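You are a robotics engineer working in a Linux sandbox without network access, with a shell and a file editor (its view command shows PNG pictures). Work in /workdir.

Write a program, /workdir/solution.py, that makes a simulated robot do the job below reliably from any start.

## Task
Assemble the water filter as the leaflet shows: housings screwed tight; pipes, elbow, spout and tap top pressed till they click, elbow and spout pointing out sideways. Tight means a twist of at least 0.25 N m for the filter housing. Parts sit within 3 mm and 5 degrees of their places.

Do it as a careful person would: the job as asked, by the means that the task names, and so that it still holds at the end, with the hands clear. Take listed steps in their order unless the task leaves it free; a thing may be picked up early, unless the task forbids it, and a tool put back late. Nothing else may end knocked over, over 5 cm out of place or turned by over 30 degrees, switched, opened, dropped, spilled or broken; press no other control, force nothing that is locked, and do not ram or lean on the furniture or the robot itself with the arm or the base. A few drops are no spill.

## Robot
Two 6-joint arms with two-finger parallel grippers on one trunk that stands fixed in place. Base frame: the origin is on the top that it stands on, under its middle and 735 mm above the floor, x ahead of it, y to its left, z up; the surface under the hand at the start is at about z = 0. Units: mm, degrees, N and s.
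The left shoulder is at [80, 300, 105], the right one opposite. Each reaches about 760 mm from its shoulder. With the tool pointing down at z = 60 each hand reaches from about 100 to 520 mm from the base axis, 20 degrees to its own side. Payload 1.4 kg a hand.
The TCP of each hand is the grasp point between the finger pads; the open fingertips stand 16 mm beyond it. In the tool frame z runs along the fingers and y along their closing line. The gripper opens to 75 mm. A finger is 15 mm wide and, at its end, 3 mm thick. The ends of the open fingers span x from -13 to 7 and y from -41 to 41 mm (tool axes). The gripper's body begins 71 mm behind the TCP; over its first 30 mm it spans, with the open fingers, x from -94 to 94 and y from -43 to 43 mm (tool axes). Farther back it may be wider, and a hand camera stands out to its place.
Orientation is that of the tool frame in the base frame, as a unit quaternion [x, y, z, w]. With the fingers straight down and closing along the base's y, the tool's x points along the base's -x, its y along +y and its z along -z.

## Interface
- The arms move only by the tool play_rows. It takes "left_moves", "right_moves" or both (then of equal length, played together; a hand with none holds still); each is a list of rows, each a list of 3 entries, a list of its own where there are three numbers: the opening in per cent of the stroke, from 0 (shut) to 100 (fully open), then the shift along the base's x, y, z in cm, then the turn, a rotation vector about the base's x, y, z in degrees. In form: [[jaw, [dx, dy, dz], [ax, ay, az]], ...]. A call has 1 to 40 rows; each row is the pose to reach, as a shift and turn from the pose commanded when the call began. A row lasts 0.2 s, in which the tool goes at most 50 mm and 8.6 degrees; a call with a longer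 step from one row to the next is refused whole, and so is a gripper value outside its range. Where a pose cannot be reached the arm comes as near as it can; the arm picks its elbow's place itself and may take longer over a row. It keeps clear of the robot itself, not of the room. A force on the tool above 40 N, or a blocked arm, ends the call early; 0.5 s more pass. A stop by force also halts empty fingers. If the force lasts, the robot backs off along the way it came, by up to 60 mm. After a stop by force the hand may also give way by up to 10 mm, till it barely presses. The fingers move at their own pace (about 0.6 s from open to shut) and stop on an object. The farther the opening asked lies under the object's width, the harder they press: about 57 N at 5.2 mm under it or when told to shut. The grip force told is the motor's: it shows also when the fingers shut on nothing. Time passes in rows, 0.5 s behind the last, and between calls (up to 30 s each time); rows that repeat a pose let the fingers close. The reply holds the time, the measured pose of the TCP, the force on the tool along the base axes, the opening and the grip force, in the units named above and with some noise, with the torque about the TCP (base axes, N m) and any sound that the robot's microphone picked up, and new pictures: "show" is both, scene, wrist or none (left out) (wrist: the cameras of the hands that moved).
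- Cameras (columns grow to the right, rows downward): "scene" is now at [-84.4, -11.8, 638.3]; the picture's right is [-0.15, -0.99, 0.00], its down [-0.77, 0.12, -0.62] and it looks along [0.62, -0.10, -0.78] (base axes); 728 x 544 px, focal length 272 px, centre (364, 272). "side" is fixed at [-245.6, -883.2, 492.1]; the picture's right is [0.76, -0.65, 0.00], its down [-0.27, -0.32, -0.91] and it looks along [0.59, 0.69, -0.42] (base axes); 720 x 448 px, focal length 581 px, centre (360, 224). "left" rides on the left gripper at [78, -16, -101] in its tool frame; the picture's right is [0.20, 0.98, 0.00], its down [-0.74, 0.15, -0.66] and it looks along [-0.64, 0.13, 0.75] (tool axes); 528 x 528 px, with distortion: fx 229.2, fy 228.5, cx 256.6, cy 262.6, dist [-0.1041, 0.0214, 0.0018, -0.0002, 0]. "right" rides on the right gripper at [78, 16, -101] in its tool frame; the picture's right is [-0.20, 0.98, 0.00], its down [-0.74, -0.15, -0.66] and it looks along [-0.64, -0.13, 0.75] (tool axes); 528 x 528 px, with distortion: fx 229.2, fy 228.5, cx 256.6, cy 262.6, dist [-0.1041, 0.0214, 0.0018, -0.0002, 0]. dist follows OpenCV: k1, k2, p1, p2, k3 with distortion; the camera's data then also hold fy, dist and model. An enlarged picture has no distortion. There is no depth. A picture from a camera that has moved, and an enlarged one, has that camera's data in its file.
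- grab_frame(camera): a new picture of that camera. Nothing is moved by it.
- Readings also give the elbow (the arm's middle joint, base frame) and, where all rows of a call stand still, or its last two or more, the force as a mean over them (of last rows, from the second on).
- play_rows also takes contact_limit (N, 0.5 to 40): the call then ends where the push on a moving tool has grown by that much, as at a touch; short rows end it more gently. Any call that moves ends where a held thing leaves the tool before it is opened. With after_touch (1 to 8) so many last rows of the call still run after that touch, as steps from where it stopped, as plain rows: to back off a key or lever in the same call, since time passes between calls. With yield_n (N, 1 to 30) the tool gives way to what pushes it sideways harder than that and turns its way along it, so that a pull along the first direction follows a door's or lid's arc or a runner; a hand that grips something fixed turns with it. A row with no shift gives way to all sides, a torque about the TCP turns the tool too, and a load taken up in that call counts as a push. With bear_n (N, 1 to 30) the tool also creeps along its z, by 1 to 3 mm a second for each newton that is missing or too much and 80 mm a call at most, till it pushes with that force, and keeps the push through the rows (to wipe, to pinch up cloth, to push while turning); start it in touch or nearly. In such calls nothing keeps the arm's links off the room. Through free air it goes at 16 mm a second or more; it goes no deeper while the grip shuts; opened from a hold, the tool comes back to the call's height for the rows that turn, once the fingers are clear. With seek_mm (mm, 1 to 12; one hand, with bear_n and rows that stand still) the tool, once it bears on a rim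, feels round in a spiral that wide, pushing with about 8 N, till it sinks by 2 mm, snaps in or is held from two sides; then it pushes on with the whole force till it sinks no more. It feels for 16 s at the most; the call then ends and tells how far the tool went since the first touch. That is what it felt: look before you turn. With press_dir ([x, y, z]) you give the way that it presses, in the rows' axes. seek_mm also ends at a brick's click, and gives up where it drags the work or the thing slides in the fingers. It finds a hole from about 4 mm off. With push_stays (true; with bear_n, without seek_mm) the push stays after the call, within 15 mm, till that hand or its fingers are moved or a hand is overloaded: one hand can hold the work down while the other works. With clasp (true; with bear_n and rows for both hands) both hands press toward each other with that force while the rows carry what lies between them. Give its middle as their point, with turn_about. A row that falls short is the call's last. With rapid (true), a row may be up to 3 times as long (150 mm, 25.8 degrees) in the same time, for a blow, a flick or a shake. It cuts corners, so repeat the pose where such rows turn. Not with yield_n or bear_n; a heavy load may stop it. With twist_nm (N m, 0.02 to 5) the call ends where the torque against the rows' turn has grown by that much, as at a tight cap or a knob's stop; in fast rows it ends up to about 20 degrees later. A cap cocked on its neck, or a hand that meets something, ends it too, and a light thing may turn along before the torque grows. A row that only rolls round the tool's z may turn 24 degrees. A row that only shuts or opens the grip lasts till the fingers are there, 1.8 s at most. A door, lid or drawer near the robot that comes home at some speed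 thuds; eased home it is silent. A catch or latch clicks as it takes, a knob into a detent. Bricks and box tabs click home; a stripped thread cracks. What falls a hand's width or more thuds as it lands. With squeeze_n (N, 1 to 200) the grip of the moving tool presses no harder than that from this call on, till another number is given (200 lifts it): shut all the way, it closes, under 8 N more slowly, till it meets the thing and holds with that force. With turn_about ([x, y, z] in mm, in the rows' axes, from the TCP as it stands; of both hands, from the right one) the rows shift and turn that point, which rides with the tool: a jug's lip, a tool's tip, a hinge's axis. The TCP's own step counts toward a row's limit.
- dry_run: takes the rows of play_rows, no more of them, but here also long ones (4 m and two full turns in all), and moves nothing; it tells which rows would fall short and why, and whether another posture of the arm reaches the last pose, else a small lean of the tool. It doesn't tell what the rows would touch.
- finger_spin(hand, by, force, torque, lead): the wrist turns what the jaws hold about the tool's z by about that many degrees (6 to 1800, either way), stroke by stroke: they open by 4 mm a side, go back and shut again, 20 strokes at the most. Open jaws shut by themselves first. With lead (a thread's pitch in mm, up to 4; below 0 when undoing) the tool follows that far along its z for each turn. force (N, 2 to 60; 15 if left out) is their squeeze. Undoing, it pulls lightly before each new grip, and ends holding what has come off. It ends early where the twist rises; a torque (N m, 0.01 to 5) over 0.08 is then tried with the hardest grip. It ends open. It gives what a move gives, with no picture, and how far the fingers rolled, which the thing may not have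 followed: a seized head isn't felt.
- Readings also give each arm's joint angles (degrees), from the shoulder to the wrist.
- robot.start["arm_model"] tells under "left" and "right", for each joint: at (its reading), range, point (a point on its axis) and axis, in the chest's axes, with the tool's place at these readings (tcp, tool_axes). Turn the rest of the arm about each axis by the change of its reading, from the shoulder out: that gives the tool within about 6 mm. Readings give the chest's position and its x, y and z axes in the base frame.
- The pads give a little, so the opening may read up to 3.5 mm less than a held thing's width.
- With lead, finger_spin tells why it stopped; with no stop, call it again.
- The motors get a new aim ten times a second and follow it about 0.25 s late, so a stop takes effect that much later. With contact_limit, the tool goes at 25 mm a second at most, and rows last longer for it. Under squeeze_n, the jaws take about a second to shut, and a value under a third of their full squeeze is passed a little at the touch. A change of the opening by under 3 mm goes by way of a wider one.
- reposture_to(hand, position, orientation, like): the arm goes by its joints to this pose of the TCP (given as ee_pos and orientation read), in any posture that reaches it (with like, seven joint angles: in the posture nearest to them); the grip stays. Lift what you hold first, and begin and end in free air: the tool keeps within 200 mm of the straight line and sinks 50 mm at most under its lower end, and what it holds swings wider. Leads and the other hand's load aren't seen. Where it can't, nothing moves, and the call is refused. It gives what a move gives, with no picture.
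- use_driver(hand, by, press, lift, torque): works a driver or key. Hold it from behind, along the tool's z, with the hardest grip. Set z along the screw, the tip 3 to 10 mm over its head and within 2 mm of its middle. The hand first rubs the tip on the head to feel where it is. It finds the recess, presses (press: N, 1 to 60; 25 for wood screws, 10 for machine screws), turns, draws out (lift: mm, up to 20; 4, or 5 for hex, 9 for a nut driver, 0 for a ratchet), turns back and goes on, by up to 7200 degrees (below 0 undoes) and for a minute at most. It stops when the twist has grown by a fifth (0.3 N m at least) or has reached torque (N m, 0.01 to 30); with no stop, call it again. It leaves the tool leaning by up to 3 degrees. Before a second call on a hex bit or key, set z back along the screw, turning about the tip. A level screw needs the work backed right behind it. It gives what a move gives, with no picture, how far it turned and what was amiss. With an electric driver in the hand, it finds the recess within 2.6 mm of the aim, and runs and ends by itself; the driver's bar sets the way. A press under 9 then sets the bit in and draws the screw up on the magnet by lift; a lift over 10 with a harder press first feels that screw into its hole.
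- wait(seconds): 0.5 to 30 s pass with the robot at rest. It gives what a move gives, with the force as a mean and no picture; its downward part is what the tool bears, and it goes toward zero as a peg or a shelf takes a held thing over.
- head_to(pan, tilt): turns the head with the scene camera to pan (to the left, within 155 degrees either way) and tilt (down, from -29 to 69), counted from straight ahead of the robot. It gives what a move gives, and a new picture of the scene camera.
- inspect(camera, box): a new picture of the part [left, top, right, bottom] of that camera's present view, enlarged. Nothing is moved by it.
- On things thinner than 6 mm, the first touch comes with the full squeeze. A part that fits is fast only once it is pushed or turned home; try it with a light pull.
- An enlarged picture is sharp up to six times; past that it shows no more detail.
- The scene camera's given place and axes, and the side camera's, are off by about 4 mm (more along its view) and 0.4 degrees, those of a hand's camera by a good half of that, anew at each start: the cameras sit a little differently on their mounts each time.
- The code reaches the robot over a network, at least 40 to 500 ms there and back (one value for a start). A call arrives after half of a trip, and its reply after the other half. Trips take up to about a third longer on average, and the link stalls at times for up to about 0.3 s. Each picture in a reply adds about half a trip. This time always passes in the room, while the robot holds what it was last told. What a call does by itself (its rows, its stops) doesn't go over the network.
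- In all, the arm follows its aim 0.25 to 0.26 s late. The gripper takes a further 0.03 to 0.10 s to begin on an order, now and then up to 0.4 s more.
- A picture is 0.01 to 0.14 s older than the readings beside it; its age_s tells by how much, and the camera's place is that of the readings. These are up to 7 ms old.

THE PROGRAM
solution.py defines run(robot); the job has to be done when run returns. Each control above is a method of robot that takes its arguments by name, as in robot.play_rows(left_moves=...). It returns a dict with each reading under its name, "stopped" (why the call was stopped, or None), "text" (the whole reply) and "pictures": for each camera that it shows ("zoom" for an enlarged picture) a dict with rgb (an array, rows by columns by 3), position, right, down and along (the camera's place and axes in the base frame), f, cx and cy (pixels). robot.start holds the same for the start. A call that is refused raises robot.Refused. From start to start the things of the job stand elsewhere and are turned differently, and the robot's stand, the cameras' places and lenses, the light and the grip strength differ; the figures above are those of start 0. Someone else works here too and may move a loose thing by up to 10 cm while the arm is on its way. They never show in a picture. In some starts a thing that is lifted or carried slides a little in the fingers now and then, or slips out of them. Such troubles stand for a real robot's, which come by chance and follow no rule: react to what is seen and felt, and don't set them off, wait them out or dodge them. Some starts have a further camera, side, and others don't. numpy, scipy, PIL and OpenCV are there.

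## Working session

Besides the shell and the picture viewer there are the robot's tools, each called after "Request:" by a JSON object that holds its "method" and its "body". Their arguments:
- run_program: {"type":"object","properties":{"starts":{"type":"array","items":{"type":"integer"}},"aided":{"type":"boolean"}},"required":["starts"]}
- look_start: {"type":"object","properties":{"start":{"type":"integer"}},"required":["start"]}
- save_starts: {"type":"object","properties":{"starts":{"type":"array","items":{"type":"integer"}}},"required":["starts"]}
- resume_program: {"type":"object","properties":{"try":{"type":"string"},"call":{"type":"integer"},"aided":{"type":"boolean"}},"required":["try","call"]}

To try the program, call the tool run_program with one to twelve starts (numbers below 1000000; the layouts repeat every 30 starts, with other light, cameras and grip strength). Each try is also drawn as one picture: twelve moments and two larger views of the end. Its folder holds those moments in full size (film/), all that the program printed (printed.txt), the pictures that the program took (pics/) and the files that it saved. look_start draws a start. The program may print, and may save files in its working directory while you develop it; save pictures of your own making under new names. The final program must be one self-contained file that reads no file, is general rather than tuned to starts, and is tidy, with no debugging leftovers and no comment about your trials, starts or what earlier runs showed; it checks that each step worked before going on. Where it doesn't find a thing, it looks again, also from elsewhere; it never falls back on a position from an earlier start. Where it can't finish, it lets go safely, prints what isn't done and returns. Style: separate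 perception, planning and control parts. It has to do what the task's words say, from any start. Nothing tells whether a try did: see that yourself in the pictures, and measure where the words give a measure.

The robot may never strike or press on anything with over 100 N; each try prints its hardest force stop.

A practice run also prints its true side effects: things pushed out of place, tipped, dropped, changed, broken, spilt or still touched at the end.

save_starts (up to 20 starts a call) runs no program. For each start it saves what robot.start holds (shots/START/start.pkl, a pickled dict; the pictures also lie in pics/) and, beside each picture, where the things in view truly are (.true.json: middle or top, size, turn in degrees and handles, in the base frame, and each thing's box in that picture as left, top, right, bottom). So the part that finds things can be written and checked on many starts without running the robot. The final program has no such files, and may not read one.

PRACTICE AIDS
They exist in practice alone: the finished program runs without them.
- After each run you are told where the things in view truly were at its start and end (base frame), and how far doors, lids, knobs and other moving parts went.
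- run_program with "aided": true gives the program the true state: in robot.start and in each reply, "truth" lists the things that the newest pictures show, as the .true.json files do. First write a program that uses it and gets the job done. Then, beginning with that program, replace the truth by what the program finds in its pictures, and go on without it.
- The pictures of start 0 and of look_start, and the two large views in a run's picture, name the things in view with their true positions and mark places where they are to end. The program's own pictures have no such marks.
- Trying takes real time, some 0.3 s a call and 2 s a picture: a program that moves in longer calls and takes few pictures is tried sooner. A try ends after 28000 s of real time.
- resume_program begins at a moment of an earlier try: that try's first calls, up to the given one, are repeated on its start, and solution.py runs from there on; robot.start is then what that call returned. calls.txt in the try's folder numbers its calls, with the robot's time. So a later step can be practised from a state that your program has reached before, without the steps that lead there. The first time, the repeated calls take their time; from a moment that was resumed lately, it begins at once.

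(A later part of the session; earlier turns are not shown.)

```bash
cd /workdir; for s in 20 25 41 47; do echo "== $s"; grep -B4 "no free way" runs/021_start$s/log.txt | grep -vE "^--|glide|  sight" | cut -c1-150; done | head -60; echo; grep -B7 "place for the housing is not" runs/021_start41/log.txt | cut -c1-150 | head -20;  grep -B7 "does not come to stand" runs/021_start29/log.txt runs/021_start26/log.txt -h | cut -c1-150 | head -36
```

```text
== 20
  wound 1082.40 True axis [1.03 -0.74 -0.00] [call 553 t 1104 cpu 78 mem 314]
STEP 12 link pipe [call 558 t 1115 cpu 78 mem 314]
  leg right 2.75 final tilt 21 > 21 w 12.00 at [482.8 -131.4 29.5] [call 558 t 1115 cpu 81 mem 314]
 TROUBLE there is no free way for the right arm [call 558 t 1115 cpu 81 mem 314]
== 25
   gripped 30.70 of 32.00
   held 0.57 [-1.26 -0.71 2.04] [0.42 -1.35 0.07] #199
  onward 0.08 final [148.5 -123.6 43.3] [-0.03 -0.07 1.00]
 TROUBLE there is no free way for the right arm [call 688 t 1470 cpu 124 mem 469]
== 41
  entered [0.48 0.03 12.7] of 14.00
  push 3.50 [-1.05 -1.31 5.94] read [-0.40 -0.60 2.40] 8.70
  leg right 9.51 final tilt 75 > 75 w 9.40 at [355.5 -147.5 133.4] [call 771 t 1805 cpu 116 mem 480]
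 TROUBLE there is no free way for the right arm [call 771 t 1805 cpu 117 mem 480]
   look prior 0.55 85.39 ((0.54 82.83))
   socketed #240
   examined spout (1.31) moved [-0.34 2.59 0.19] 3.78
  leg right 33.07 stop tilt 60 > 60 w 9.40 at [355.2 -144.9 133.6] [call 787 t 1831 cpu 119 mem 480]
 TROUBLE there is no free way for the right arm [call 787 t 1831 cpu 119 mem 480]
   look prior 0.51 70.33 ((0.52 71.43))
   socketed #250
   examined spout (1.22) moved [0.35 -1.53 0.93] 2.62
  leg right 18.86 stop tilt 45 > 44 w 9.40 at [355.5 -146.4 134.5] [call 803 t 1860 cpu 122 mem 480]
 TROUBLE there is no free way for the right arm [call 803 t 1860 cpu 123 mem 480]
== 47
   gripped 11.70 of 12.00
   held 0.53 [0.21 -0.95 0.57] [-0.00 1.38 1.99] #177
  onward 1.61 final [240.8 -76.2 45.4] [-0.02 -0.01 1.00]
 TROUBLE there is no free way for the right arm [call 639 t 1361 cpu 115 mem 327]
   gripped 37.90 of 40.00
   held 0.68 [-0.67 -0.22 -0.20] [-0.39 -0.26 0.04] #231
  onward 0.00 final [123.7 -151.0 43.4] [-0.01 -0.01 1.00]
 TROUBLE there is no free way for the right arm [call 775 t 1669 cpu 165 mem 327]
   gripped 23.60 of 24.00
   held 0.51 [-2.08 0.95 3.30] [3.04 0.68 -1.64] #256
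  onward 4.21 final [123.5 -151.9 42.5] [-0.01 -0.01 1.00]
 TROUBLE there is no free way for the right arm [call 832 t 1776 cpu 181 mem 468]

  at [-3.03 -6.05 118.4]
   glide [0.27 -1.97 -5.21] dq [-0.00 -0.39 0.29 0.53 -0.36 -0.02]
   glide [-0.08 -0.22 0.14] dq [-0.03 0.13 0.29 0.25 0.12 0.22]
   glide [0.67 0.70 2.00] dq [0.03 -0.02 -0.24 -0.30 0.33 0.16]
   held 0.45 [0.43 0.09 0.15] [-0.05 0.22 -0.19] #140
   sight 0.29 chi 1 [0.47 -0.59 0.44] [-0.08 -0.10 0.03] #141
   sight 0.25 chi 1 [0.99 -2.95 -0.54] [-0.04 0.40 -0.22] #142
 TROUBLE the place for the housing is not to be seen [call 469 t 1138 cpu 78 mem 314]
--
   sight 0.55 chi 1 [-0.07 -0.44 -0.20] [0.10 0.01 -0.13] #153
  at [2.94 -2.62 122.7]
   glide [-1.19 -1.35 0.71] dq [0.12 -0.37 -0.90 -0.70 -0.15 -0.01]
   glide [0.21 0.99 -0.32] dq [-0.05 -0.37 0.76 0.73 -0.01 0.08]
   held 0.44 [-0.10 -0.01 0.09] [0.06 -0.05 0.07] #154
   sight 0.29 chi 1 [-0.22 -0.42 0.12] [-0.04 -0.25 0.04] #155
   sight 0.33 chi 1 [0.49 -7.28 -0.16] [0.15 0.07 0.70] #156
 TROUBLE the place for the housing is not to be seen [call 493 t 1178 cpu 79 mem 314]
   glide [-1.99 1.15 1.78] dq [0.01 0.28 0.07 -0.05 0.56 0.05]
   glide [10.2 22.9 86.3] dq [0.34 4.55 -4.48 8.98 -8.00 2.80]
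   drift [-0.34 4.56 4.48 8.98 7.99 -2.80] [-0.42 4.53 4.18 8.51 6.77 -2.69]
   glide [11.4 23.7 85.3] dq [0.36 4.52 -3.84 10.3 -8.31 2.53]
   drift [-0.36 4.52 3.84 10.3 8.31 -2.53] [-0.28 3.52 2.99 8.00 6.47 -1.97]
   glide [13.3 24.8 85.0] dq [0.48 4.00 -4.20 10.4 -8.21 2.53]
   drift [-0.48 4.01 4.20 10.4 8.22 -2.54] [-0.38 3.12 3.27 8.07 6.40 -1.97]
 TROUBLE the housing does not come to stand over its place [call 633 t 1446 cpu 88 mem 314]
--
   glide [-1.88 1.85 0.96] dq [0.32 0.15 -0.28 -0.58 -0.05 -0.21]
   glide [9.84 7.02 92.8] dq [-0.02 -2.28 -2.85 13.6 0.79 1.28]
   drift [-0.02 2.28 2.85 13.6 0.79 -1.28] [-0.30 1.87 2.99 12.5 0.71 -1.03]
   glide [10.9 7.01 91.3] dq [-0.18 -2.03 -3.00 13.2 0.45 0.40]
   drift [-0.18 2.03 3.00 13.2 0.46 -0.40] [-0.14 1.58 2.33 10.3 0.36 -0.31]
   glide [11.1 6.26 91.2] dq [-0.03 -2.02 -2.90 13.4 0.66 0.35]
   drift [-0.03 2.02 2.90 13.4 0.67 -0.35] [-0.02 1.58 2.26 10.4 0.52 -0.27]
 TROUBLE the housing does not come to stand over its place [call 657 t 1470 cpu 89 mem 314]
--
   held 0.45 [0.17 0.58 -0.24] [-0.11 -0.13 -0.34] #49
   sight 0.64 chi 5 [-0.66 -2.10 0.31] [-0.03 0.01 -0.40] #50
  at [-6.22 -5.73 35.8]
   glide [-4.44 4.60 0.45] dq [-0.36 -0.32 0.10 -1.01 -0.45 -0.36]
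   glide [-4.26 4.13 -0.16] dq [-0.13 -0.32 0.20 -0.80 -1.10 0.04]
   drift [-0.13 0.32 -0.20 -0.79 1.10 0.04] [-0.33 0.28 -0.09 -1.34 1.10 -0.17]
   glide [-4.32 4.00 -2.17] dq [-0.16 -0.03 0.24 -0.81 -0.94 -0.11]
 TROUBLE the white sediment cartridge does not come to stand over its place [call 119 t 303 cpu 47 mem 334]
--
   sight 0.70 chi 0 [-0.42 -0.52 -0.07] [-0.09 0.09 -0.00] #61
  at [5.54 10.8 42.2]
   glide [10.8 -7.13 5.89] dq [0.40 -0.03 -0.42 2.30 1.07 -0.32]
   drift [0.40 0.03 0.42 2.31 -1.08 0.32] [0.25 0.06 0.21 1.55 -0.29 0.15]
   glide [7.23 -1.64 12.9] dq [0.08 -0.93 -1.01 0.88 0.32 0.02]
   glide [6.98 -0.52 12.4] dq [-0.02 -1.03 -0.83 1.03 0.11 -0.40]
   drift [-0.02 1.03 0.83 1.03 -0.11 0.40] [0.05 1.25 1.20 1.21 -0.30 0.18]
 TROUBLE the white sediment cartridge does not come to stand over its place [call 142 t 331 cpu 48 mem 334]
```

```bash
cd /workdir; cat src/s70_arm.py
```

```text
from s65_paths import *  #DEV
from devlog import log, show, now, checkpoint, restore, Tap  #DEV

# ======================================================================================
# CONTROL, ONE ARM: rows for the robot, with the joints' friction and sag allowed for.
# ======================================================================================

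JOINT_STIFFNESS = np.array([80.0, 80.0, 80.0, 10.0, 10.0, 10.0])
FRICTION_BAND = np.array([0.35, 0.62, 0.75, 0.5, 0.5, 0.42]) * DEG


class Trouble(Exception):
    """A step did not go as planned."""


class Stopped(Trouble):
    """The robot ended a move early."""


def row_load(a, b):
    """The share of a row's longest step that lies between two tool poses."""
    step = difference(a, b)
    return max(norm(step[:3]) / 47.0, norm(step[3:]) / (8.1 * DEG))


class Arm:
    """q is what the joints read, aim what their motors were last told; both follow the robot's replies.
    payload: the weight of what the hand holds."""

    def __init__(self, robot, hand, calibration):
        self.robot, self.hand, self.calibration = robot, hand, calibration
        self.opening, self.heard, self.payload = FULL_OPENING, [], 0.0
        self.note(robot.start)
        self.aim, self.signs, self.in_step = self.q, np.ones(6), True
        self.forget_play()

    def forget_play(self):
        """For each joint, the aim leads the reading by sag + sign * band; both are learnt on the way."""
        self.play_model = np.c_[np.zeros(6), FRICTION_BAND]
        self.play_spread = np.tile(np.diag([0.3 * DEG, 0.15 * DEG]) ** 2, (6, 1, 1))
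        self.learnt_at = self.q

    def note(self, reply):
        self.q = solve_joints(self.hand, pose_from_reading(reply, self.hand))[0]
        self.lead_per_newton = self.strain(np.r_[EZ, 0, 0, 0], apply(forward(self.hand, self.q), 20.0 * EZ), self.q)
        self.width, self.time = reply[self.hand + "_width"], reply["time"]
        self.heard += re.findall(r"[a-z]+", str(reply.get("heard", "")))
        self.reply = reply  #DEV

    @property
    def posture(self):
        return self.q, (self.aim - self.q) / DEG

    @property
    def tool(self):
        return self.calibration.tool(self.hand, self.posture)

    @property
    def camera_frame(self):
        return self.tool @ self.calibration.mount(self.hand)

    @property
    def eye(self):
        return apply(self.tool, CAMERA_AT[self.hand])

    def clicked(self):
        """Whether a catch has been heard to take, and not to come undone since."""
        return [sound for sound in self.heard if sound in ("snap", "click", "pop")][-1:] in (["snap"], ["click"])

    def kinematics(self):
        return self.calibration.kinematics(self.hand)

    def lead(self, signs):
        return self.play_model[:, 0] + signs * self.play_model[:, 1] + self.payload * self.lead_per_newton

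    def joints_for(self, tool, signs=0.0):
        return self.calibration.joints_for(self.hand, tool, self.lead(signs) / DEG)

    def synchronise(self, q=None):
        """Makes the commanded pose known again by commanding it outright, or else does so after the next move."""
        self.aim = self.q if q is None else q
        T = forward(self.hand, self.aim)
        try:
            self.note(self.robot.reposture_to(hand=self.hand, position=T[:3, 3].tolist(),
                                              orientation=Rotation.from_matrix(T[:3, :3]).as_quat().tolist()))
            self.in_step = True
        except self.robot.Refused:
            self.in_step = False

    def play(self, aims, opening=None, **options):
        """Plays joint aims as rows, with further rows put in where a step is too long.
        The fingers open at once, but narrow only in the last rows."""
        before, rows = self.opening, [self.aim]
        self.opening = before if opening is None else float(np.clip(opening, 0.0, FULL_OPENING))
        for aim in np.clip(aims, JOINT_LOW - 1.3 * DEG, JOINT_HIGH + 1.3 * DEG):
            count = math.ceil(row_load(forward(self.hand, rows[-1]), forward(self.hand, aim)) * 1.02) or 1
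            rows += list(np.linspace(rows[-1], aim, count + 1)[1:])
        rows = rows[1:]
        while rows:
            steps = [difference(T, forward(self.hand, self.aim)) for T in forward(self.hand, np.array(rows[:40]))]
            steps = list(itertools.takewhile(lambda step: norm(step[3:]) < 160 * DEG, steps))
            jaws = [max(self.opening, before * (len(rows) - k > 3)) * 100.0 / FULL_OPENING for k in range(len(steps))]
            moves = [[jaw, (step[:3] / 10).tolist(), (step[3:] / DEG).tolist()] for jaw, step in zip(jaws, steps)]
            reply = self.robot.play_rows(**{self.hand + "_moves": moves}, **options)
            self.note(reply)
            self.aim, rows = rows[len(steps) - 1], rows[len(steps):]
            if reply["stopped"]:
                self.synchronise()
                raise Stopped(f"the {self.hand} arm was stopped: {reply['stopped']}")
            if "out of reach" in reply["text"]:
                self.synchronise()
                raise Trouble(f"the {self.hand} arm fell short of a pose")

    def travel(self, waypoints, opening=None):
        """Straight moves of the joints through free air, eased at every corner."""
        corners = [self.aim] + [q for q, before in zip(waypoints, [self.q] + list(waypoints)) if np.abs(q - before).max() > 1e-4]
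        if len(corners) < 2:
            return
        last = corners[-1] - (corners[-2] if len(corners) > 2 else self.q)
        self.signs = np.where(np.abs(last) > 0.3 * DEG, np.sign(last), self.signs)
        corners[-1] = corners[-1] + self.lead(self.signs * ramp(np.abs(last), 0.1 * DEG, 0.5 * DEG))
        aims = []
        for a, b in zip(corners, corners[1:]):
            poses = forward(self.hand, np.linspace(a, b, 13))
            loads = np.cumsum([0.0] + [max(row_load(*pair), np.abs(b - a).max() / (144 * DEG), 1e-6) for pair in zip(poses, poses[1:])])
            count = math.ceil(loads[-1] + 1.3)
            speeds = np.minimum(1.0, np.minimum(0.5 + 0.5 * np.arange(count), 0.25 + 0.45 * np.arange(count)[::-1]))
            shares = np.interp(np.cumsum(speeds) / speeds.sum() * loads[-1], loads, np.linspace(0.0, 1.0, 13))
            aims += list(a + shares[:, None] * (b - a))
        self.play(aims, opening)
        if not self.in_step:
            self.synchronise(self.aim)

    def slide(self, goal, speed=60.0, opening=None):
        """Moves the tool on a straight line to a true pose."""
        start = self.tool
        count = max(2, math.ceil(row_load(start, goal) * 235.0 / speed))
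        line = np.array([self.joints_for(between(start, goal, share)) for share in np.arange(count + 1) / count])
        travel = line[-1] - line[0]
        moving = np.abs(travel) > 0.25 * DEG
        self.signs = np.where(moving, np.sign(travel), self.signs)
        line = line[1:] + self.joints_for(goal, self.signs) - line[-1]
        self.play(line + np.where(moving, self.lead(self.signs), self.aim - self.q), opening)

    def glide(self, goal, run_up, free=True):
        """Comes exactly to a true pose from the one that lies off it by the vector run_up. Every joint ends by
        moving one way, against its friction, whose lead is known. free: nothing is in the way, so that the
        error tells about the joints. Returns what is left of the error."""
        travel = self.joints_for(goal) - self.joints_for(lifted(goal, run_up))
        signs = np.where(np.abs(travel) > 0.15 * DEG, np.sign(travel), self.signs)
        end = self.joints_for(goal, signs)
        spare = signs * np.maximum(0.45 * DEG - signs * travel, 0.0)
        start = end - travel - spare
        behind = signs * (start - self.q) > -0.1 * DEG
        aims = [start + self.lead(np.where(behind, signs, -signs))] * (1 if behind.all() else 3)
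        left = np.linspace(1.0, 0.0, 6 + int(norm(run_up) / 9))[1:, None]
        line = np.array([self.joints_for(lifted(goal, run_up * share ** 1.6), signs) for share in left[:, 0]])
        self.play(aims + list(line - spare * left ** 2.5 + self.lead(signs)))
        self.signs = signs
        miss = difference(self.tool, goal)
        log("   glide", miss[:3], "dq", (self.q - end) * signs / DEG)  #DEV
        if free:
            self.learn_play()
        return miss

    def home_in(self, goal, run_up, free):
        """Glides to just short of a pose, which teaches it the joints' sag there, and then to the pose."""
        way = unit(run_up)
        self.glide(lifted(goal, 7.0 * way), run_up - 7.0 * way)
        return self.glide(goal, 10.0 * way, free)

    def learn_play(self):
        """Learns from where the joints have come to rest. If that is far off, the command itself has drifted."""
        self.play_spread[:, 0, 0] += (0.04 * DEG) ** 2 + (0.4 * DEG * min(norm(self.q - self.learnt_at), 1.0)) ** 2
        causes, surprise = np.c_[np.ones(6), self.signs], self.aim - self.q - self.lead(self.signs)
        pull = np.einsum("jab,jb->ja", self.play_spread, causes)
        variance = np.sum(pull * causes, 1) + (0.06 * DEG) ** 2
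        self.play_model += pull * (surprise / variance)[:, None]
        self.play_spread -= pull[:, :, None] * pull[:, None] / variance[:, None, None]
        self.learnt_at = self.q
        if (np.abs(surprise) > 0.6 * DEG + 2.0 * np.sqrt(variance)).any() or np.abs(self.play_model[:, 0]).max() > 1.1 * DEG:
            log("   drift", surprise / DEG, self.play_model[:, 0] / DEG)  #DEV
            self.synchronise()
            self.forget_play()

    def signs_along(self, travel):
        """Which way each joint's friction works during a motion of the joints; 0 for those that hardly move."""
        return np.clip(travel / (0.12 * np.abs(travel).max() + 1e-9), -1.0, 1.0)

    def strain(self, load, point, q):
        """The lead of the aims that makes the motors put a force and a torque on a point."""
        return joint_effects(self.hand, q, point).T @ (load * (1e-3, 1e-3, 1e-3, 1.0, 1.0, 1.0)) / JOINT_STIFFNESS

    def bear(self, load, point, step, rows=3):
        """Leans on the work with a force and a torque, and follows it by a small step if it gives way.
        Returns by how much the point shifted and turned."""
        before, travel = self.tool, np.linalg.solve(joint_effects(self.hand, self.q, point), step)
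        aim = self.q + travel + self.lead(self.signs_along(travel)) + self.strain(load, point, self.q)
        self.play(np.linspace(self.aim, aim, rows + 1)[1:])
        return difference(self.tool @ inverse(before) @ pose(position=point), pose(position=point))

    def relax(self):
        """Takes the push off the work."""
        calm = self.q + self.lead(0.0)
        self.play([(self.aim + calm) / 2, calm])

    def grip(self, opening, **options):
        self.play([self.aim] * 2, opening, **options)

    def follow(self, tools, **options):
        """Moves the tool through true poses, one a row, with the friction of each joint allowed for."""
        line = np.array([self.joints_for(tool) for tool in tools])
        signs = np.array([self.signs_along(step) for step in np.gradient(line, axis=0)])
        self.signs = np.where(np.abs(signs[-1]) > 0.5, np.sign(signs[-1]), self.signs)
        self.play([q + self.lead(s) for q, s in zip(line, signs)], **options)
```

```bash
cd /workdir; wc -l src/*; cat src/s60_grasps.py
```

```text
      0 src/__pycache__
     55 src/devlog.py
    184 src/s10_geometry.py
    224 src/s20_shapes.py
    251 src/s25_catalogue.py
    307 src/s30_vision.py
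    478 src/s40_finding.py
    135 src/s50_calibration.py
    490 src/s60_grasps.py
    119 src/s65_paths.py
    215 src/s70_arm.py
    307 src/s80_eyes.py
    502 src/s85_hands.py
    267 src/s90_job.py
   3534 total
from s50_calibration import *  #DEV

# ======================================================================================
# PLANNING, GRASPS: how a part can be held, and by which route it gets to its place.
# Costs are pure numbers; putting a part down and taking it anew costs REGRASP.
# ======================================================================================

NEVER = 1e3
REGRASP = 7.0
PLAY = 13.0
LIFT = 38.0
SPINS = 24
PARKED = np.array([0.0, -28.0, 68.0, 50.0, 0.0, 0.0]) * DEG
# The fingertips may brush the table: plans take their spheres to be this much higher over it than they are.
BRUSH = 2.8 * FINGERTIPS


def opening_for(width):
    return np.minimum(width + PLAY, FULL_OPENING)


def pinches(kind):
    """Tool poses (part frame) that put a grip line between the pads, with the widths, the lengths held,
    and a cost where only the pads' corner holds it, or only their end holds the heavy spout."""
    small = kind.shape.reach < 40
    angles = np.arange(0, 360, 7.5 if small else 15.0) * DEG
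    for a, b, half, closing in kind.grips:
        a, b = (np.array([0.0, 0.0, p]) if np.isscalar(p) else np.array(p, float) for p in (a, b))
        axis, length = unit(b - a), norm(b - a)
        if closing is not None:
            closings = [closing, -closing]
        elif kind.is_round:
            closings = [EY]
        else:
            closings = turn(2, np.arange(0, 360, 15 if kind is PIPE else 30) * DEG)[:, :3, 0] @ frame_along(axis).T
        stops = [length / 2] if length < 15 else np.linspace(5.0, length - 5.0, 2 + int(length / 32))
        depths = (14.5, 12.0, 8.0) if length < 15 else (11.0, 7.0, 3.0) if kind is SPOUT else (12.0, 4.0)
        pads = [(max(-4.0, (FINGER_FRONT + finger_back(z)) / 2), z) for z in depths]
        pads += [(3.8, 13.6), (-6.2, 13.6)] * (kind in (RING, TRIM))
        line = a + np.arange(0.25, length, 0.5)[:, None] * axis
        for y, stop, (pad_x, pad_z) in itertools.product(closings, stops, pads):
            z = -np.outer(np.cos(angles), axis) + np.outer(np.sin(angles), np.cross(y, axis))
            T = pose(np.stack([np.cross(y, z), np.tile(y, (len(z), 1)), z], -1), a + stop * axis) @ shift(x=-pad_x, z=-pad_z)
            x, _, deep = np.moveaxis(apply(inverse(T), line), -1, 0)
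            held = ((np.abs(deep) < FINGER_TIP - 0.8) & (x < FINGER_FRONT - 1.2) & (x > finger_back(deep) + 1.2)).sum(1) / 2
            count, weak = (held > 1.4).sum(), abs(pad_x + 1.2) > 4.5 or (kind is SPOUT and pad_z > 10.0)
            yield T[held > 1.4], np.full(count, 2.0 * half), held[held > 1.4], np.full(count, 1.5 * weak)


class Grasps:
    """Ways to hold a part: T (tool in the part's frame), width, cost, and how far the hand backs off to be clear."""

    def __init__(self, T, width, cost, back):
        self.T, self.width, self.cost, self.back = T, width, cost, back

    def __len__(self):
        return len(self.T)

    def subset(self, keep):
        return Grasps(self.T[keep], self.width[keep], self.cost[keep], self.back[keep])

    def plus(self, T, width, back):
        return Grasps(np.r_[self.T, [T]], np.r_[self.width, width], np.r_[self.cost, 0.0], np.r_[self.back, back])


@functools.lru_cache(maxsize=None)
def grasps_of(kind, hand):
    T, width, held, extra = (np.concatenate(v) for v in zip(*pinches(kind)))
    body = Obstacles([kind.body])
    lever = norm(np.cross(T[:, :3, 1], apply(T, np.array([0.0, 0.0, 8.0])) - kind.shape.skin.mean(0)))
    grasps = Grasps(T, width, 14.0 / (held + 2.0) + lever / (20.0 + 2.0 * held) + 8.0 / width + extra, np.full(len(T), NEVER))

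    def gaps(some, opening, back):
        points = apply(some.T @ shift(z=-back), hand_points(hand, opening))
        return body.gaps(points, HAND[:, 3] + (HAND[:, 2] < -30) * HAND[:, 5]).min(1)

    # Held from its top, the spout has its hook right before the camera.
    seeing = (kind is not SPOUT) | (body.gaps(apply(T, CAMERA_AT[hand]), far=60.0) > 45.0) & (T[:, 2, 2] > -0.8)
    grasps = grasps.subset(seeing & (gaps(grasps, grasps.width, 0.0) > -1.0))
    for back in np.arange(0.0, 100.0, 9.0):
        todo = np.nonzero(grasps.back == NEVER)[0]
        some = grasps.subset(todo)
        gap = gaps(some, opening_for(some.width), back)
        grasps.back[todo] = np.where(gap < 3.0, np.inf, np.where((gap > 13.0) & (back > 20.0), back, NEVER))
    return grasps.subset(grasps.back < NEVER)


def reach_cost(margin):
    """From the room that the joints have left."""
    return np.where(margin > 2.5 * DEG, 2.5 * ramp(margin, 14 * DEG, 2.5 * DEG) ** 2, NEVER)


class Surroundings:
    """What one arm, and the part that it holds, must keep clear of. slack eases the margins, in mm and in degrees.
    more: further solids."""

    def __init__(self, world, arms, hand, without=(), slack=0.0, more=()):
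        self.hand, self.arm, self.world, self.slack = hand, arms[hand].kinematics(), world, np.array([slack, min(slack, 3.0)])
        neighbour = arm_solid(other(hand), arms[other(hand)].q)
        self.all = Obstacles(world.obstacles(without).solids + [neighbour, *more])
        self.body = Obstacles(s.grown(-4.0) if isinstance(s, Rods) else s for s in ROBOT_SOLIDS + [neighbour])
        self.floors, self.things = Obstacles(world.floors), Obstacles(s for s in self.all.solids if s not in world.floors)
        self.strays = Obstacles(world.fixed + [part.solid() for part in world.loose() if part not in without])
        self.tall = Obstacles(part.solid() for part in world.standing(without)
                              if part.kind is HOUSING or (part.kind in CARTRIDGES and part.place is None))

    def eased(self, millimetres, degrees):
        twin = copy.copy(self)
        twin.slack = self.slack + (millimetres, degrees)
        return twin

    def solve(self, tools):
        q, margin = self.arm.solve(tools)
        return q, margin + self.slack[1] * DEG

    def shunned_cost(self, tools):
        cost = np.zeros(len(tools))
        for T in self.world.shunned:
            alike = np.einsum("nij,ij->n", tools[:, :3, :3], T[:3, :3]) > 1.0 + 2.0 * math.cos(25 * DEG)
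            cost += 5.0 * (alike & (norm(tools[:, :3, 3] - T[:3, 3]) < 25.0))
        return cost

    def hand_gaps(self, tools, opening):
        points, radii = apply(tools, hand_points(self.hand, opening)), HAND[:, 3] + HAND[:, 5]
        gaps = np.minimum(self.things.gaps(points, radii), self.floors.gaps(points + BRUSH[:, None] * EZ, radii))
        return np.minimum(gaps, self.body.gaps(points, HAND[:, 3] + SELF_MARGINS)).min(-1) + self.slack[0]

    def above_floor(self, tool, opening):
        """A pose of the tool, raised if need be till the hand no more than touches the table, and whether it was."""
        gap = self.floors.gaps(apply(tool, hand_points(self.hand, opening)), HAND[:, 3]).min()
        return lifted(tool, np.clip(-0.5 - gap, 0.0, 8.0) * EZ), gap < 1.0

    def arm_gaps(self, q):
        """The room round the arm, and between the hand and the arm's own upper link."""
        frames = self.arm.frames(q)
        points = arm_points(frames)
        gaps = np.minimum(self.all.gaps(points, ARM[:, 4]), self.body.gaps(points, ARM[:, 4] + 15.0)).min(-1)
        own = apply(inverse(frames[1]) @ frames[6], hand_points(self.hand, 50.0)[HAND_SAMPLE])
        return np.minimum(gaps, UPPER_ARM.gaps(own, (HAND[:, 3] + SELF_MARGINS)[HAND_SAMPLE]).min(-1)) + 2.0 * self.slack[0]

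    def blind_cost(self, tools, points):
        """For tall things that stand between the hand's camera and points."""
        eyes = apply(tools, CAMERA_AT[self.hand])
        sight = eyes[:, None] + np.linspace(0.0, 0.85, 8)[:, None] * (points - eyes)[:, None]
        return 4.0 * ramp(self.tall.gaps(sight).min(-1), 14.0, -4.0)


UPPER_ARM = Obstacles([Rods.of([rod(-25, 264, 28, ANY)])])


class Options:
    """The ways in which one hand can take or leave a part at one station. A candidate is a grasp with a pose of
    the part. Its cost is hopeful until it has been checked against the surroundings.
    rise: the way out of the station. leeway: how far above the station the part may be let go."""

    def __init__(self, around, kind, grasps, station, poses, ids, extra=0.0, rise=LIFT * EZ, seated=False, leeway=0.0):
        self.around, self.kind, self.grasps, self.station, self.rise, self.seated = around, kind, grasps, station, rise, seated
        tools = station @ poses @ grasps.T[ids]
        q, margin = around.solve(tools)
        stretch = ramp(norm(tools[:, :2, 3] - ARM_FOOT[around.hand][:2]), 380.0, 700.0)
        cost = reach_cost(margin) + extra + 2.0 * stretch + around.shunned_cost(tools)
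        self.kept = np.nonzero(cost < NEVER)[0]
        self.poses, self.ids, self.q, self.cost = poses, ids[self.kept], q[self.kept].astype(np.float32), cost[self.kept]
        self.checked, self.leeway = np.zeros(len(self.ids), bool), leeway

    def part_pose(self, k):
        return self.station @ self.poses[self.kept[k]]

    def tool(self, k):
        return self.part_pose(k) @ self.grasps.T[self.ids[k]]

    def by_grasp(self):
        costs = np.full(len(self.grasps), NEVER, np.float32)
        np.minimum.at(costs, self.ids, self.cost)
        return costs

    def best_for(self, grasp):
        return int(np.where(self.ids == grasp, self.cost, np.inf).argmin())

    def check(self, other_costs, count=60):
        """Checks the most promising candidates: the hand open on its way in, and shut while it raises the part."""
        total = np.where(self.checked, np.inf, self.cost + other_costs[self.ids])
        some = np.argsort(total)[:count]
        some = some[~self.checked[some]]
        self.checked[some] = True
        around, tools, grasps = self.around, self.tool(some), self.grasps.subset(self.ids[some])
        rises = self.rise * np.linspace(0.0, 1.0, 2 + int(norm(self.rise) / 30))[1:, None]
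        keys = np.stack([lifted(tools, self.leeway * EZ) @ shift(z=-grasps.back * share) for share in (0.0, 0.4, 1.0)]
                        + [lifted(tools, rise) for rise in rises])
        q, margin = around.solve(keys)
        margin = np.where(np.abs(q - q[0]).max((0, 2)) < 70 * DEG, margin, 0.0)
        self.cost[some] += np.maximum(reach_cost(margin[[2, -1]].min(0) + 1.0 * DEG) - reach_cost(margin[0]), 0.0)
        fine = self.cost[some] < NEVER
        some, keys, q, width = some[fine], keys[:, fine], q[:, fine], grasps.width[fine]
        shut = np.r_[keys[:1], keys[3:]]
        gaps = np.minimum(around.hand_gaps(keys[:3], opening_for(width)).min(0), around.hand_gaps(shut, width).min(0))
        gaps = np.minimum(gaps, around.arm_gaps(q[[0, 2, -1]]).min(0) - 5.0)
        hulls = apply(self.part_pose(some), self.kind.hull) + np.r_[np.zeros((1, 3)), rises[:1] / 2, rises][:, None, None]
        carried = (around.strays if self.seated else around.all).gaps(hulls, far=5.0)
        scraped = (np.minimum(carried[0], 0.0) - carried[1:]).max((0, 2)) > 2.0
        self.cost[some] += np.where((gaps < -0.5) | scraped, NEVER, 2.5 * ramp(gaps, 5.0, -0.5) ** 2)
        self.cost[some] += around.blind_cost(keys[0], self.part_pose(some)[:, :3, 3])


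def every_way(kind, grasps, spins=SPINS):
    """All pairs of a grasp and a move that leaves the part looking the same."""
    equals = kind.equals(spins)
    return np.repeat(equals, len(grasps), 0), np.tile(np.arange(len(grasps)), len(equals))


def floor_gaps(hand, tools, width):
    """How far the open hand stays above z = 0."""
    heights = (hand_points(hand, opening_for(width)) @ tools[:, 2, :3, None])[..., 0] + tools[:, 2, 3:]
    return (heights + BRUSH - HAND[:, 3] - HAND[:, 5]).min(1)


def set_on_floor(kind, T):
    return lifted(T, -apply(T, kind.corners)[..., 2].min(-1)[..., None] * EZ)


@functools.lru_cache(maxsize=None)
def resting_poses(kind):
    return [set_on_floor(kind, rest @ pose(position=-kind.shape.middle)) for rest in kind.rests]


def floor_ways(kind, hand, grasps, rest, leaving):
    """The ways to take a part that rests on z = 0, or to leave it there; it may then be let go leaning
    by half the angle that would tip it over. Returns the part's poses, the grasps and extra costs."""
    equals, ids = every_way(kind, grasps, 12 if abs(rest[2, 2]) < 0.9 else SPINS)
    poses = rest @ equals
    tools = poses @ grasps.T[ids]
    likely = (tools[:, 2, 2] < -0.1) & (np.abs(tools[:, 2, 1]) < 0.55)
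    poses, ids, tools = poses[likely], ids[likely], tools[likely]
    extra = np.where(floor_gaps(hand, tools, grasps.width[ids]) > 0.0, 0.0, NEVER)
    skin = apply(rest, kind.shape.skin)
    feet, heading = skin[skin[:, 2] < 1.2] - skin.mean(0), unit(tools[:, :3, 2] * (1, 1, 0) + 1e-9 * EX)
    tipping = np.arctan2((feet @ -heading.T).max(0), skin[:, 2].mean())
    for lean in np.array([5.0, 11.0, 18.0, 26.0, 34.0]) * DEG if leaving else ():
        some = np.nonzero((extra == NEVER) & (lean < 0.55 * tipping))[0]
        if len(some):
            tilts = pose(Rotation.from_rotvec(np.cross(heading[some], -EZ) * lean).as_matrix())
            leaning = set_on_floor(kind, tilts @ poses[some])
            fine = floor_gaps(hand, leaning @ grasps.T[ids[some]], grasps.width[ids[some]]) > 1.0
            poses[some[fine]], extra[some[fine]] = leaning[fine], 0.5 + 3.0 * lean / tipping[some[fine]]
    fine = extra < NEVER
    return poses[fine], ids[fine], extra[fine]


def free_spots(world, radius, without):
    """Level places with room round them, spread over the reach of both arms."""
    x, y = np.meshgrid(np.arange(130.0, 520.0, 15.0), world.board[1, 3] + np.arange(-570.0, 571.0, 15.0))
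    cells = np.stack([x.ravel(), y.ravel(), np.zeros(x.size)], 1)
    cells[:, 2] = world.floor(cells)
    level = (world.floor(cells[:, None] + radius * circle(np.eye(3), 12)) == cells[:, 2:]).all(1)
    cells = cells[level & (np.abs(cells[:, 1] - world.board[1, 3]) < TABLE_HALF_WIDTH - radius - 30.0)]
    things = Obstacles(solid for solid in world.obstacles(without).solids if solid not in world.floors)
    room = things.gaps(cells + 6.0 * EZ, radius, far=45.0)
    headroom = things.gaps(cells + 110.0 * EZ, far=130.0)
    spots = []
    for aim in ((330, 0), (210, 0), (430, 0), (320, 140), (320, -140), (340, 320), (340, -320), (260, 480), (260, -480)):
        score = np.where(room > 8.0, room + 0.4 * headroom, -NEVER) - 0.5 * norm(cells[:, :2] - aim)
        if len(score) and score.max() > -40.0 and all(norm(cells[score.argmax()] - spot) > 45.0 for spot in spots):
            spots.append(cells[score.argmax()])
    return spots


def seating_cost(hand, kind, tools, place):
    """Seating is easier where the camera looks down on the place, but past a long part, and the hand pushes straight."""
    camera, axis = apply(tools, CAMERA_AT[hand]) - place[:3, 3], place[:3, 2]
    blind = ramp(unit(camera) @ axis, 0.55, 0.1) + 1.5 * ramp(norm(np.cross(camera, axis)), 65.0, 25.0) * (kind.shape.reach > 45.0)
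    return 3.0 * blind + (1.0 + tools[:, :3, 2] @ axis) * (3.0 if kind.finish == "click" else 1.0)


def overhang_cost(hand, kind, grasps, slack):
    """Fingertips that reach down beside a pin would land on the rim of its hole."""
    tips = apply(grasps.T, hand_points(hand, grasps.width)[:, FINGERTIPS])[..., 2] - HAND[FINGERTIPS, 3]
    room = tips.min(1) + kind.leeway - kind.entry
    return np.where(room > 1.0 - 0.7 * slack, 1.5 * ramp(room, 4.0, 1.0), NEVER) * kind.pinned


class Leg:
    """One carry: a hand takes the part by a grasp and leaves it at a station."""

    def __init__(self, grasp, take, leave, cost, final):
        self.hand, self.cost, self.final, self.slack = leave.around.hand, cost, final, leave.around.slack[0]
        self.T, self.width, self.back = leave.grasps.T[grasp], leave.grasps.width[grasp], leave.grasps.back[grasp]
        k = leave.best_for(grasp)
        self.target, self.rise, self.seated = leave.part_pose(k), leave.rise, leave.seated
        if take is not None:
            self.source, self.lift = take.part_pose(take.best_for(grasp)), take.rise


class Router:
    """Finds the cheapest route for a part: straight to its place, or by way of stops at which it is taken anew.
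    Without a place, any stop is the goal. holding: (hand, grasp, width, back) if the part is in a hand."""

    def __init__(self, world, arms, part, place, holding=None, ignoring=(), favour=None, slack=0.0):
        self.world, self.part, self.kind, self.place = world, part, part.kind, place
        self.around = {hand: Surroundings(world, arms, hand, [part, *ignoring], slack) for hand in HANDS}
        self.grasps = {hand: grasps_of(part.kind, hand) for hand in HANDS}
        self.first, self.last, self.stops, self.start = {}, {}, [], {}
        if holding:
            self.grasps[holding[0]] = self.grasps[holding[0]].plus(*holding[1:])
        for hand, grasps in self.grasps.items():
            self.start[hand] = np.full(len(grasps), NEVER, np.float32)
            if holding:
                self.start[hand][-1] = 0.0 if hand == holding[0] else NEVER
            else:
                self.first[hand] = self.first_options(hand, favour)
            if place is not None:
                self.last[hand] = self.seat_options(hand, place)

    def first_options(self, hand, favour):
        """favour: (hand, joints) from which the part has already been looked at."""
        kind, grasps, T = self.kind, self.grasps[hand], self.part.T
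        poses, ids = every_way(kind, grasps)
        likely = (T[2, :3] @ (poses[:, :3, :3] @ grasps.T[ids, :3, 2:3]))[:, 0] < 0.3
        socketed = T[2, 2] > 0.9 and (self.world.base_solids()[0].distance(T[None, :3, 3])[0] < 12.0
                                      or self.world.socket_under(self.part) is not None)
        options = Options(self.around[hand].eased(1.0, 0.0), kind, grasps, T, poses[likely], ids[likely], seated=socketed,
                          rise=max(LIFT, socketed * kind.hover) * EZ)
        if favour:
            options.cost += 2.5 * (ramp(np.abs(options.q - favour[1]).max(1), 0.15, 0.7) if hand == favour[0] else 1.0)
        return options

    def seat_options(self, hand, place):
        kind, grasps, around = self.kind, self.grasps[hand], self.around[hand]
        poses, ids = every_way(kind, grasps)
        extra = seating_cost(hand, kind, place @ poses @ grasps.T[ids], place) + overhang_cost(hand, kind, grasps, around.slack[0])[ids]
        return Options(around, kind, grasps, place, poses, ids, extra, kind.hover * place[:3, 2], True, kind.leeway)

    def add_stops(self):
        """A stop is (options for leaving, options for taking), each for both hands."""
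        kind, world, without = self.kind, self.world, [self.part] * (self.place is not None)
        spots = free_spots(world, min(kind.shape.reach + 6.0, 56.0), without)
        things = Obstacles(solid for solid in world.obstacles(without).solids if solid not in world.floors)
        arounds = [self.around, {hand: around.eased(0.0, -4.0) for hand, around in self.around.items()}]
        for rest, shaky in zip(resting_poses(kind), kind.shaky):
            ways = [{hand: floor_ways(kind, hand, self.grasps[hand], rest, leaving) for hand in HANDS} for leaving in (1, 0)]
            yaws = [0.0] if kind.is_round and abs(rest[2, 2]) > 0.9 else np.arange(12) * 30 * DEG
            for spot, yaw in itertools.product(spots, yaws):
                station = pose(position=spot) @ turn(2, yaw)
                hull = apply(station @ rest, kind.hull)
                if things.gaps(hull).min() < 12.0 or np.ptp(world.floor(hull)) or not world.on_table(hull, 30.0).all():
                    continue
                self.stops.append([{hand: Options(around[hand], kind, self.grasps[hand], station, *way[hand])
                                    for hand in HANDS} for way, around in zip(ways, arounds)])
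                for options in self.stops[-1][0].values():
                    options.cost += shaky
        for socket in world.sockets(kind) if self.place is not None else []:
            spare = kind is SPOUT or norm(socket[:3, 3] - self.place[:3, 3]) > 15.0
            if spare and set(world.intruders(kind, socket)) <= {self.part}:
                for yaw in [0.0] if kind is PIPE else np.arange(12) * 30 * DEG:
                    options = {hand: self.seat_options(hand, socket @ turn(2, yaw)) for hand in HANDS}
                    self.stops.append([options, options])

    def search(self, rounds):
        """The first leg of the cheapest route, checking only what the cheapest routes so far rely on."""
        tables = {(way, hand): np.array([stop[way][hand].by_grasp() for stop in self.stops]).reshape(-1, len(grasps))
                  for way in (0, 1) for hand, grasps in self.grasps.items()}
        for _ in range(rounds):
            legs, cost = self.cheapest(tables)
            if cost >= NEVER:
                return None
            sound = True
            for hand, grasp, take, leave, before, after in legs:
                for (options, stop), way, rest in ((take, 1, after), (leave, 0, before)):
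                    if options is not None and not options.checked[options.best_for(grasp)]:
                        options.check(rest)
                        sound = False
                        if stop is not None:
                            tables[way, hand][stop] = options.by_grasp()
                            tables[1 - way, hand][stop] = self.stops[stop][1 - way][hand].by_grasp()
            if sound:
                _, grasp, take, leave, _, _ = legs[0]
                return Leg(grasp, take[0], leave[0], cost, leave[1] is None)
        return None

    def cheapest(self, tables):
        """Dynamic programming backward from the place, over up to three stops."""
        last = {hand: self.last[hand].by_grasp() if self.last else np.full(len(self.grasps[hand]), NEVER) for hand in HANDS}
        holding, lying = [last], []
        for _ in range(3 if self.stops else 0):
            takes = [(tables[1, hand] + self.grasps[hand].cost + holding[-1][hand]).min(1) for hand in HANDS]
            lying.append(REGRASP + np.min(takes, 0) * bool(self.last))
            holding.append({hand: np.minimum(last[hand], (tables[0, hand] + lying[-1][:, None]).min(0)) for hand in HANDS})
        takes = {hand: (self.first[hand].by_grasp() if self.first else self.start[hand]) + self.grasps[hand].cost for hand in HANDS}
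        source, legs, cost = {hand: (self.first.get(hand), None) for hand in HANDS}, [], None
        while True:
            ahead = holding.pop()
            hand = min(HANDS, key=lambda h: (takes[h] + ahead[h]).min())
            grasp = int((takes[hand] + ahead[hand]).argmin())
            cost = float(takes[hand][grasp] + ahead[hand][grasp]) if cost is None else cost
            after = ahead[hand] + self.grasps[hand].cost
            if cost >= NEVER or last[hand][grasp] <= ahead[hand][grasp]:
                return legs + [(hand, grasp, source[hand], (self.last.get(hand), None), takes[hand], after)], cost
            stop = int((tables[0, hand][:, grasp] + lying.pop()).argmin())
            legs.append((hand, grasp, source[hand], (self.stops[stop][0][hand], stop), takes[hand], after))
            if not self.last:
                return legs, cost
            takes = {h: tables[1, h][stop] + self.grasps[h].cost for h in HANDS}
            source = {h: (self.stops[stop][1][h], stop) for h in HANDS}

    def can_take(self):
        """Whether any grasp reaches the part where it lies."""
        for hand, options in self.first.items():
            while not options.checked.all() and not (options.cost[options.checked] < NEVER).any():
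                options.check(self.grasps[hand].cost, 250)
        return any((options.cost[options.checked] < NEVER).any() for options in self.first.values())

    def set_down_anyhow(self, hand):
        """A leg that lets the held part go as low over a free spot as it can, in whatever attitude."""
        kind, grasps, steps = self.kind, self.grasps[hand], np.arange(12) * 30 * DEG
        tools = turn(2, steps)[:, None, None] @ turn(1, math.pi - steps[:6] / 2)[:, None] @ turn(2, steps)
        poses = set_on_floor(kind, tools.reshape(-1, 4, 4) @ inverse(grasps.T[-1]))
        poses[:, :2, 3] -= apply(poses, kind.shape.middle)[:, :2]
        poses[:, 2, 3] += 2.0 + np.maximum(4.0 - floor_gaps(hand, poses @ grasps.T[-1], np.full(len(poses), grasps.width[-1])), 0.0)
        falls, legs = 0.2 * apply(poses, kind.shape.middle)[:, 2], []
        for spot in free_spots(self.world, kind.shape.reach + 6.0, []):
            options = Options(self.around[hand], kind, grasps, pose(position=spot), poses, np.full(len(poses), -1), falls)
            options.check(np.zeros(len(grasps)), len(poses))
            if (options.cost < NEVER).any():
                legs.append(Leg(-1, None, options, options.cost.min(), False))
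        return min(legs, key=lambda leg: leg.cost, default=None)

    def best(self):
        if self.first and not self.can_take():
            return None
        direct = self.search(120) if self.last else None
        if direct is not None and direct.cost < REGRASP + 6.0:
            return direct
        self.add_stops()
        return self.search(250) or direct


class Stroke:
    """The best way to turn a housing clockwise in one grip: the hand, and its poses in the housing's frame."""

    STEP = 7.5 * DEG

    def __init__(self, world, arms, part):
        self.cost, count = NEVER, round(2 * math.pi / self.STEP)
        spins = turn(2, -np.arange(count) * self.STEP)
        for hand in HANDS:
            around, grasps = Surroundings(world, arms, hand, [part]), grasps_of(part.kind, hand)
            grasps = grasps.subset((grasps.T[:, 2, 2] < -0.2) & (grasps.T[:, 2, 3] > 80.0))
            for T, width, back in zip(grasps.T, grasps.width, grasps.back):
                tools = part.T @ spins @ T
                q, margin = around.arm.solve(tools)
                free, shunned = margin > 4.0 * DEG, around.shunned_cost(tools)
                if free.any():
                    gaps = np.minimum(around.hand_gaps(tools[free], FULL_OPENING), around.arm_gaps(q[free]) - 5.0)
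                    free[free] = gaps > 0.5
                for first, length in runs(free & (np.abs(np.roll(q, -1, 0) - q).max(1) < 3.0 * self.STEP), 22):
                    some = (first + np.arange(length)) % count
                    cost = 40.0 / length + 2.0 * (1.0 + T[2, 2]) + np.mean(reach_cost(margin[some])) + shunned[some].max()
                    ways_out = tools[some[[0, length // 2, -1]]] @ shift(z=-back)
                    if (cost < self.cost and around.arm.solve(ways_out[0])[1] > 0.5 * DEG
                            and around.hand_gaps(ways_out, FULL_OPENING).min() > 0.0):
                        self.hand, self.cost, self.width, self.back = hand, cost, width, back
                        self.T, self.angle = spins[first] @ T, (length - 1) * self.STEP


def recentred(frame, start, end):
    """A frame shifted most of the way toward the upright axis about which the tool has turned."""
    move = inverse(frame) @ end @ inverse(start) @ frame
    turning = np.eye(2) - move[:2, :2]
    centre = np.linalg.solve(turning.T @ turning + 0.8 * np.eye(2), turning.T @ apply(move, 100.0 * EZ)[:2])
    return frame @ shift(*np.clip(centre, -4.0, 4.0))


def runs(mask, longest):
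    """The stretches of a cyclic mask, as first index and length, cut to a longest length."""
    twice = np.r_[mask, mask, False]
    lengths = [min(longest, int(twice[first:].argmin())) for first in range(len(mask))]
    return [(first, length) for first, length in enumerate(lengths) if length > 3]


def blockers(world, arms, part, place, slack):
    """The loose parts, nearest first, without which a part would have a route."""
    spots = [part.middle] + ([] if place is None else [place[:3, 3]])
    distance = lambda other: min(other.solid().distance(np.array(spots)))
    near = sorted((other for other in world.loose() if other is not part and distance(other) < 220.0), key=distance)
    has_route = lambda gone: gone and Router(world, arms, part, place, ignoring=gone, slack=slack).best() is not None
    if not has_route(near):
        return []
    for other in near[::-1]:
        fewer = [kept for kept in near if kept is not other]
        near = fewer if has_route(fewer) else near
    return nearwc: src/__pycache__: Is a directory
```

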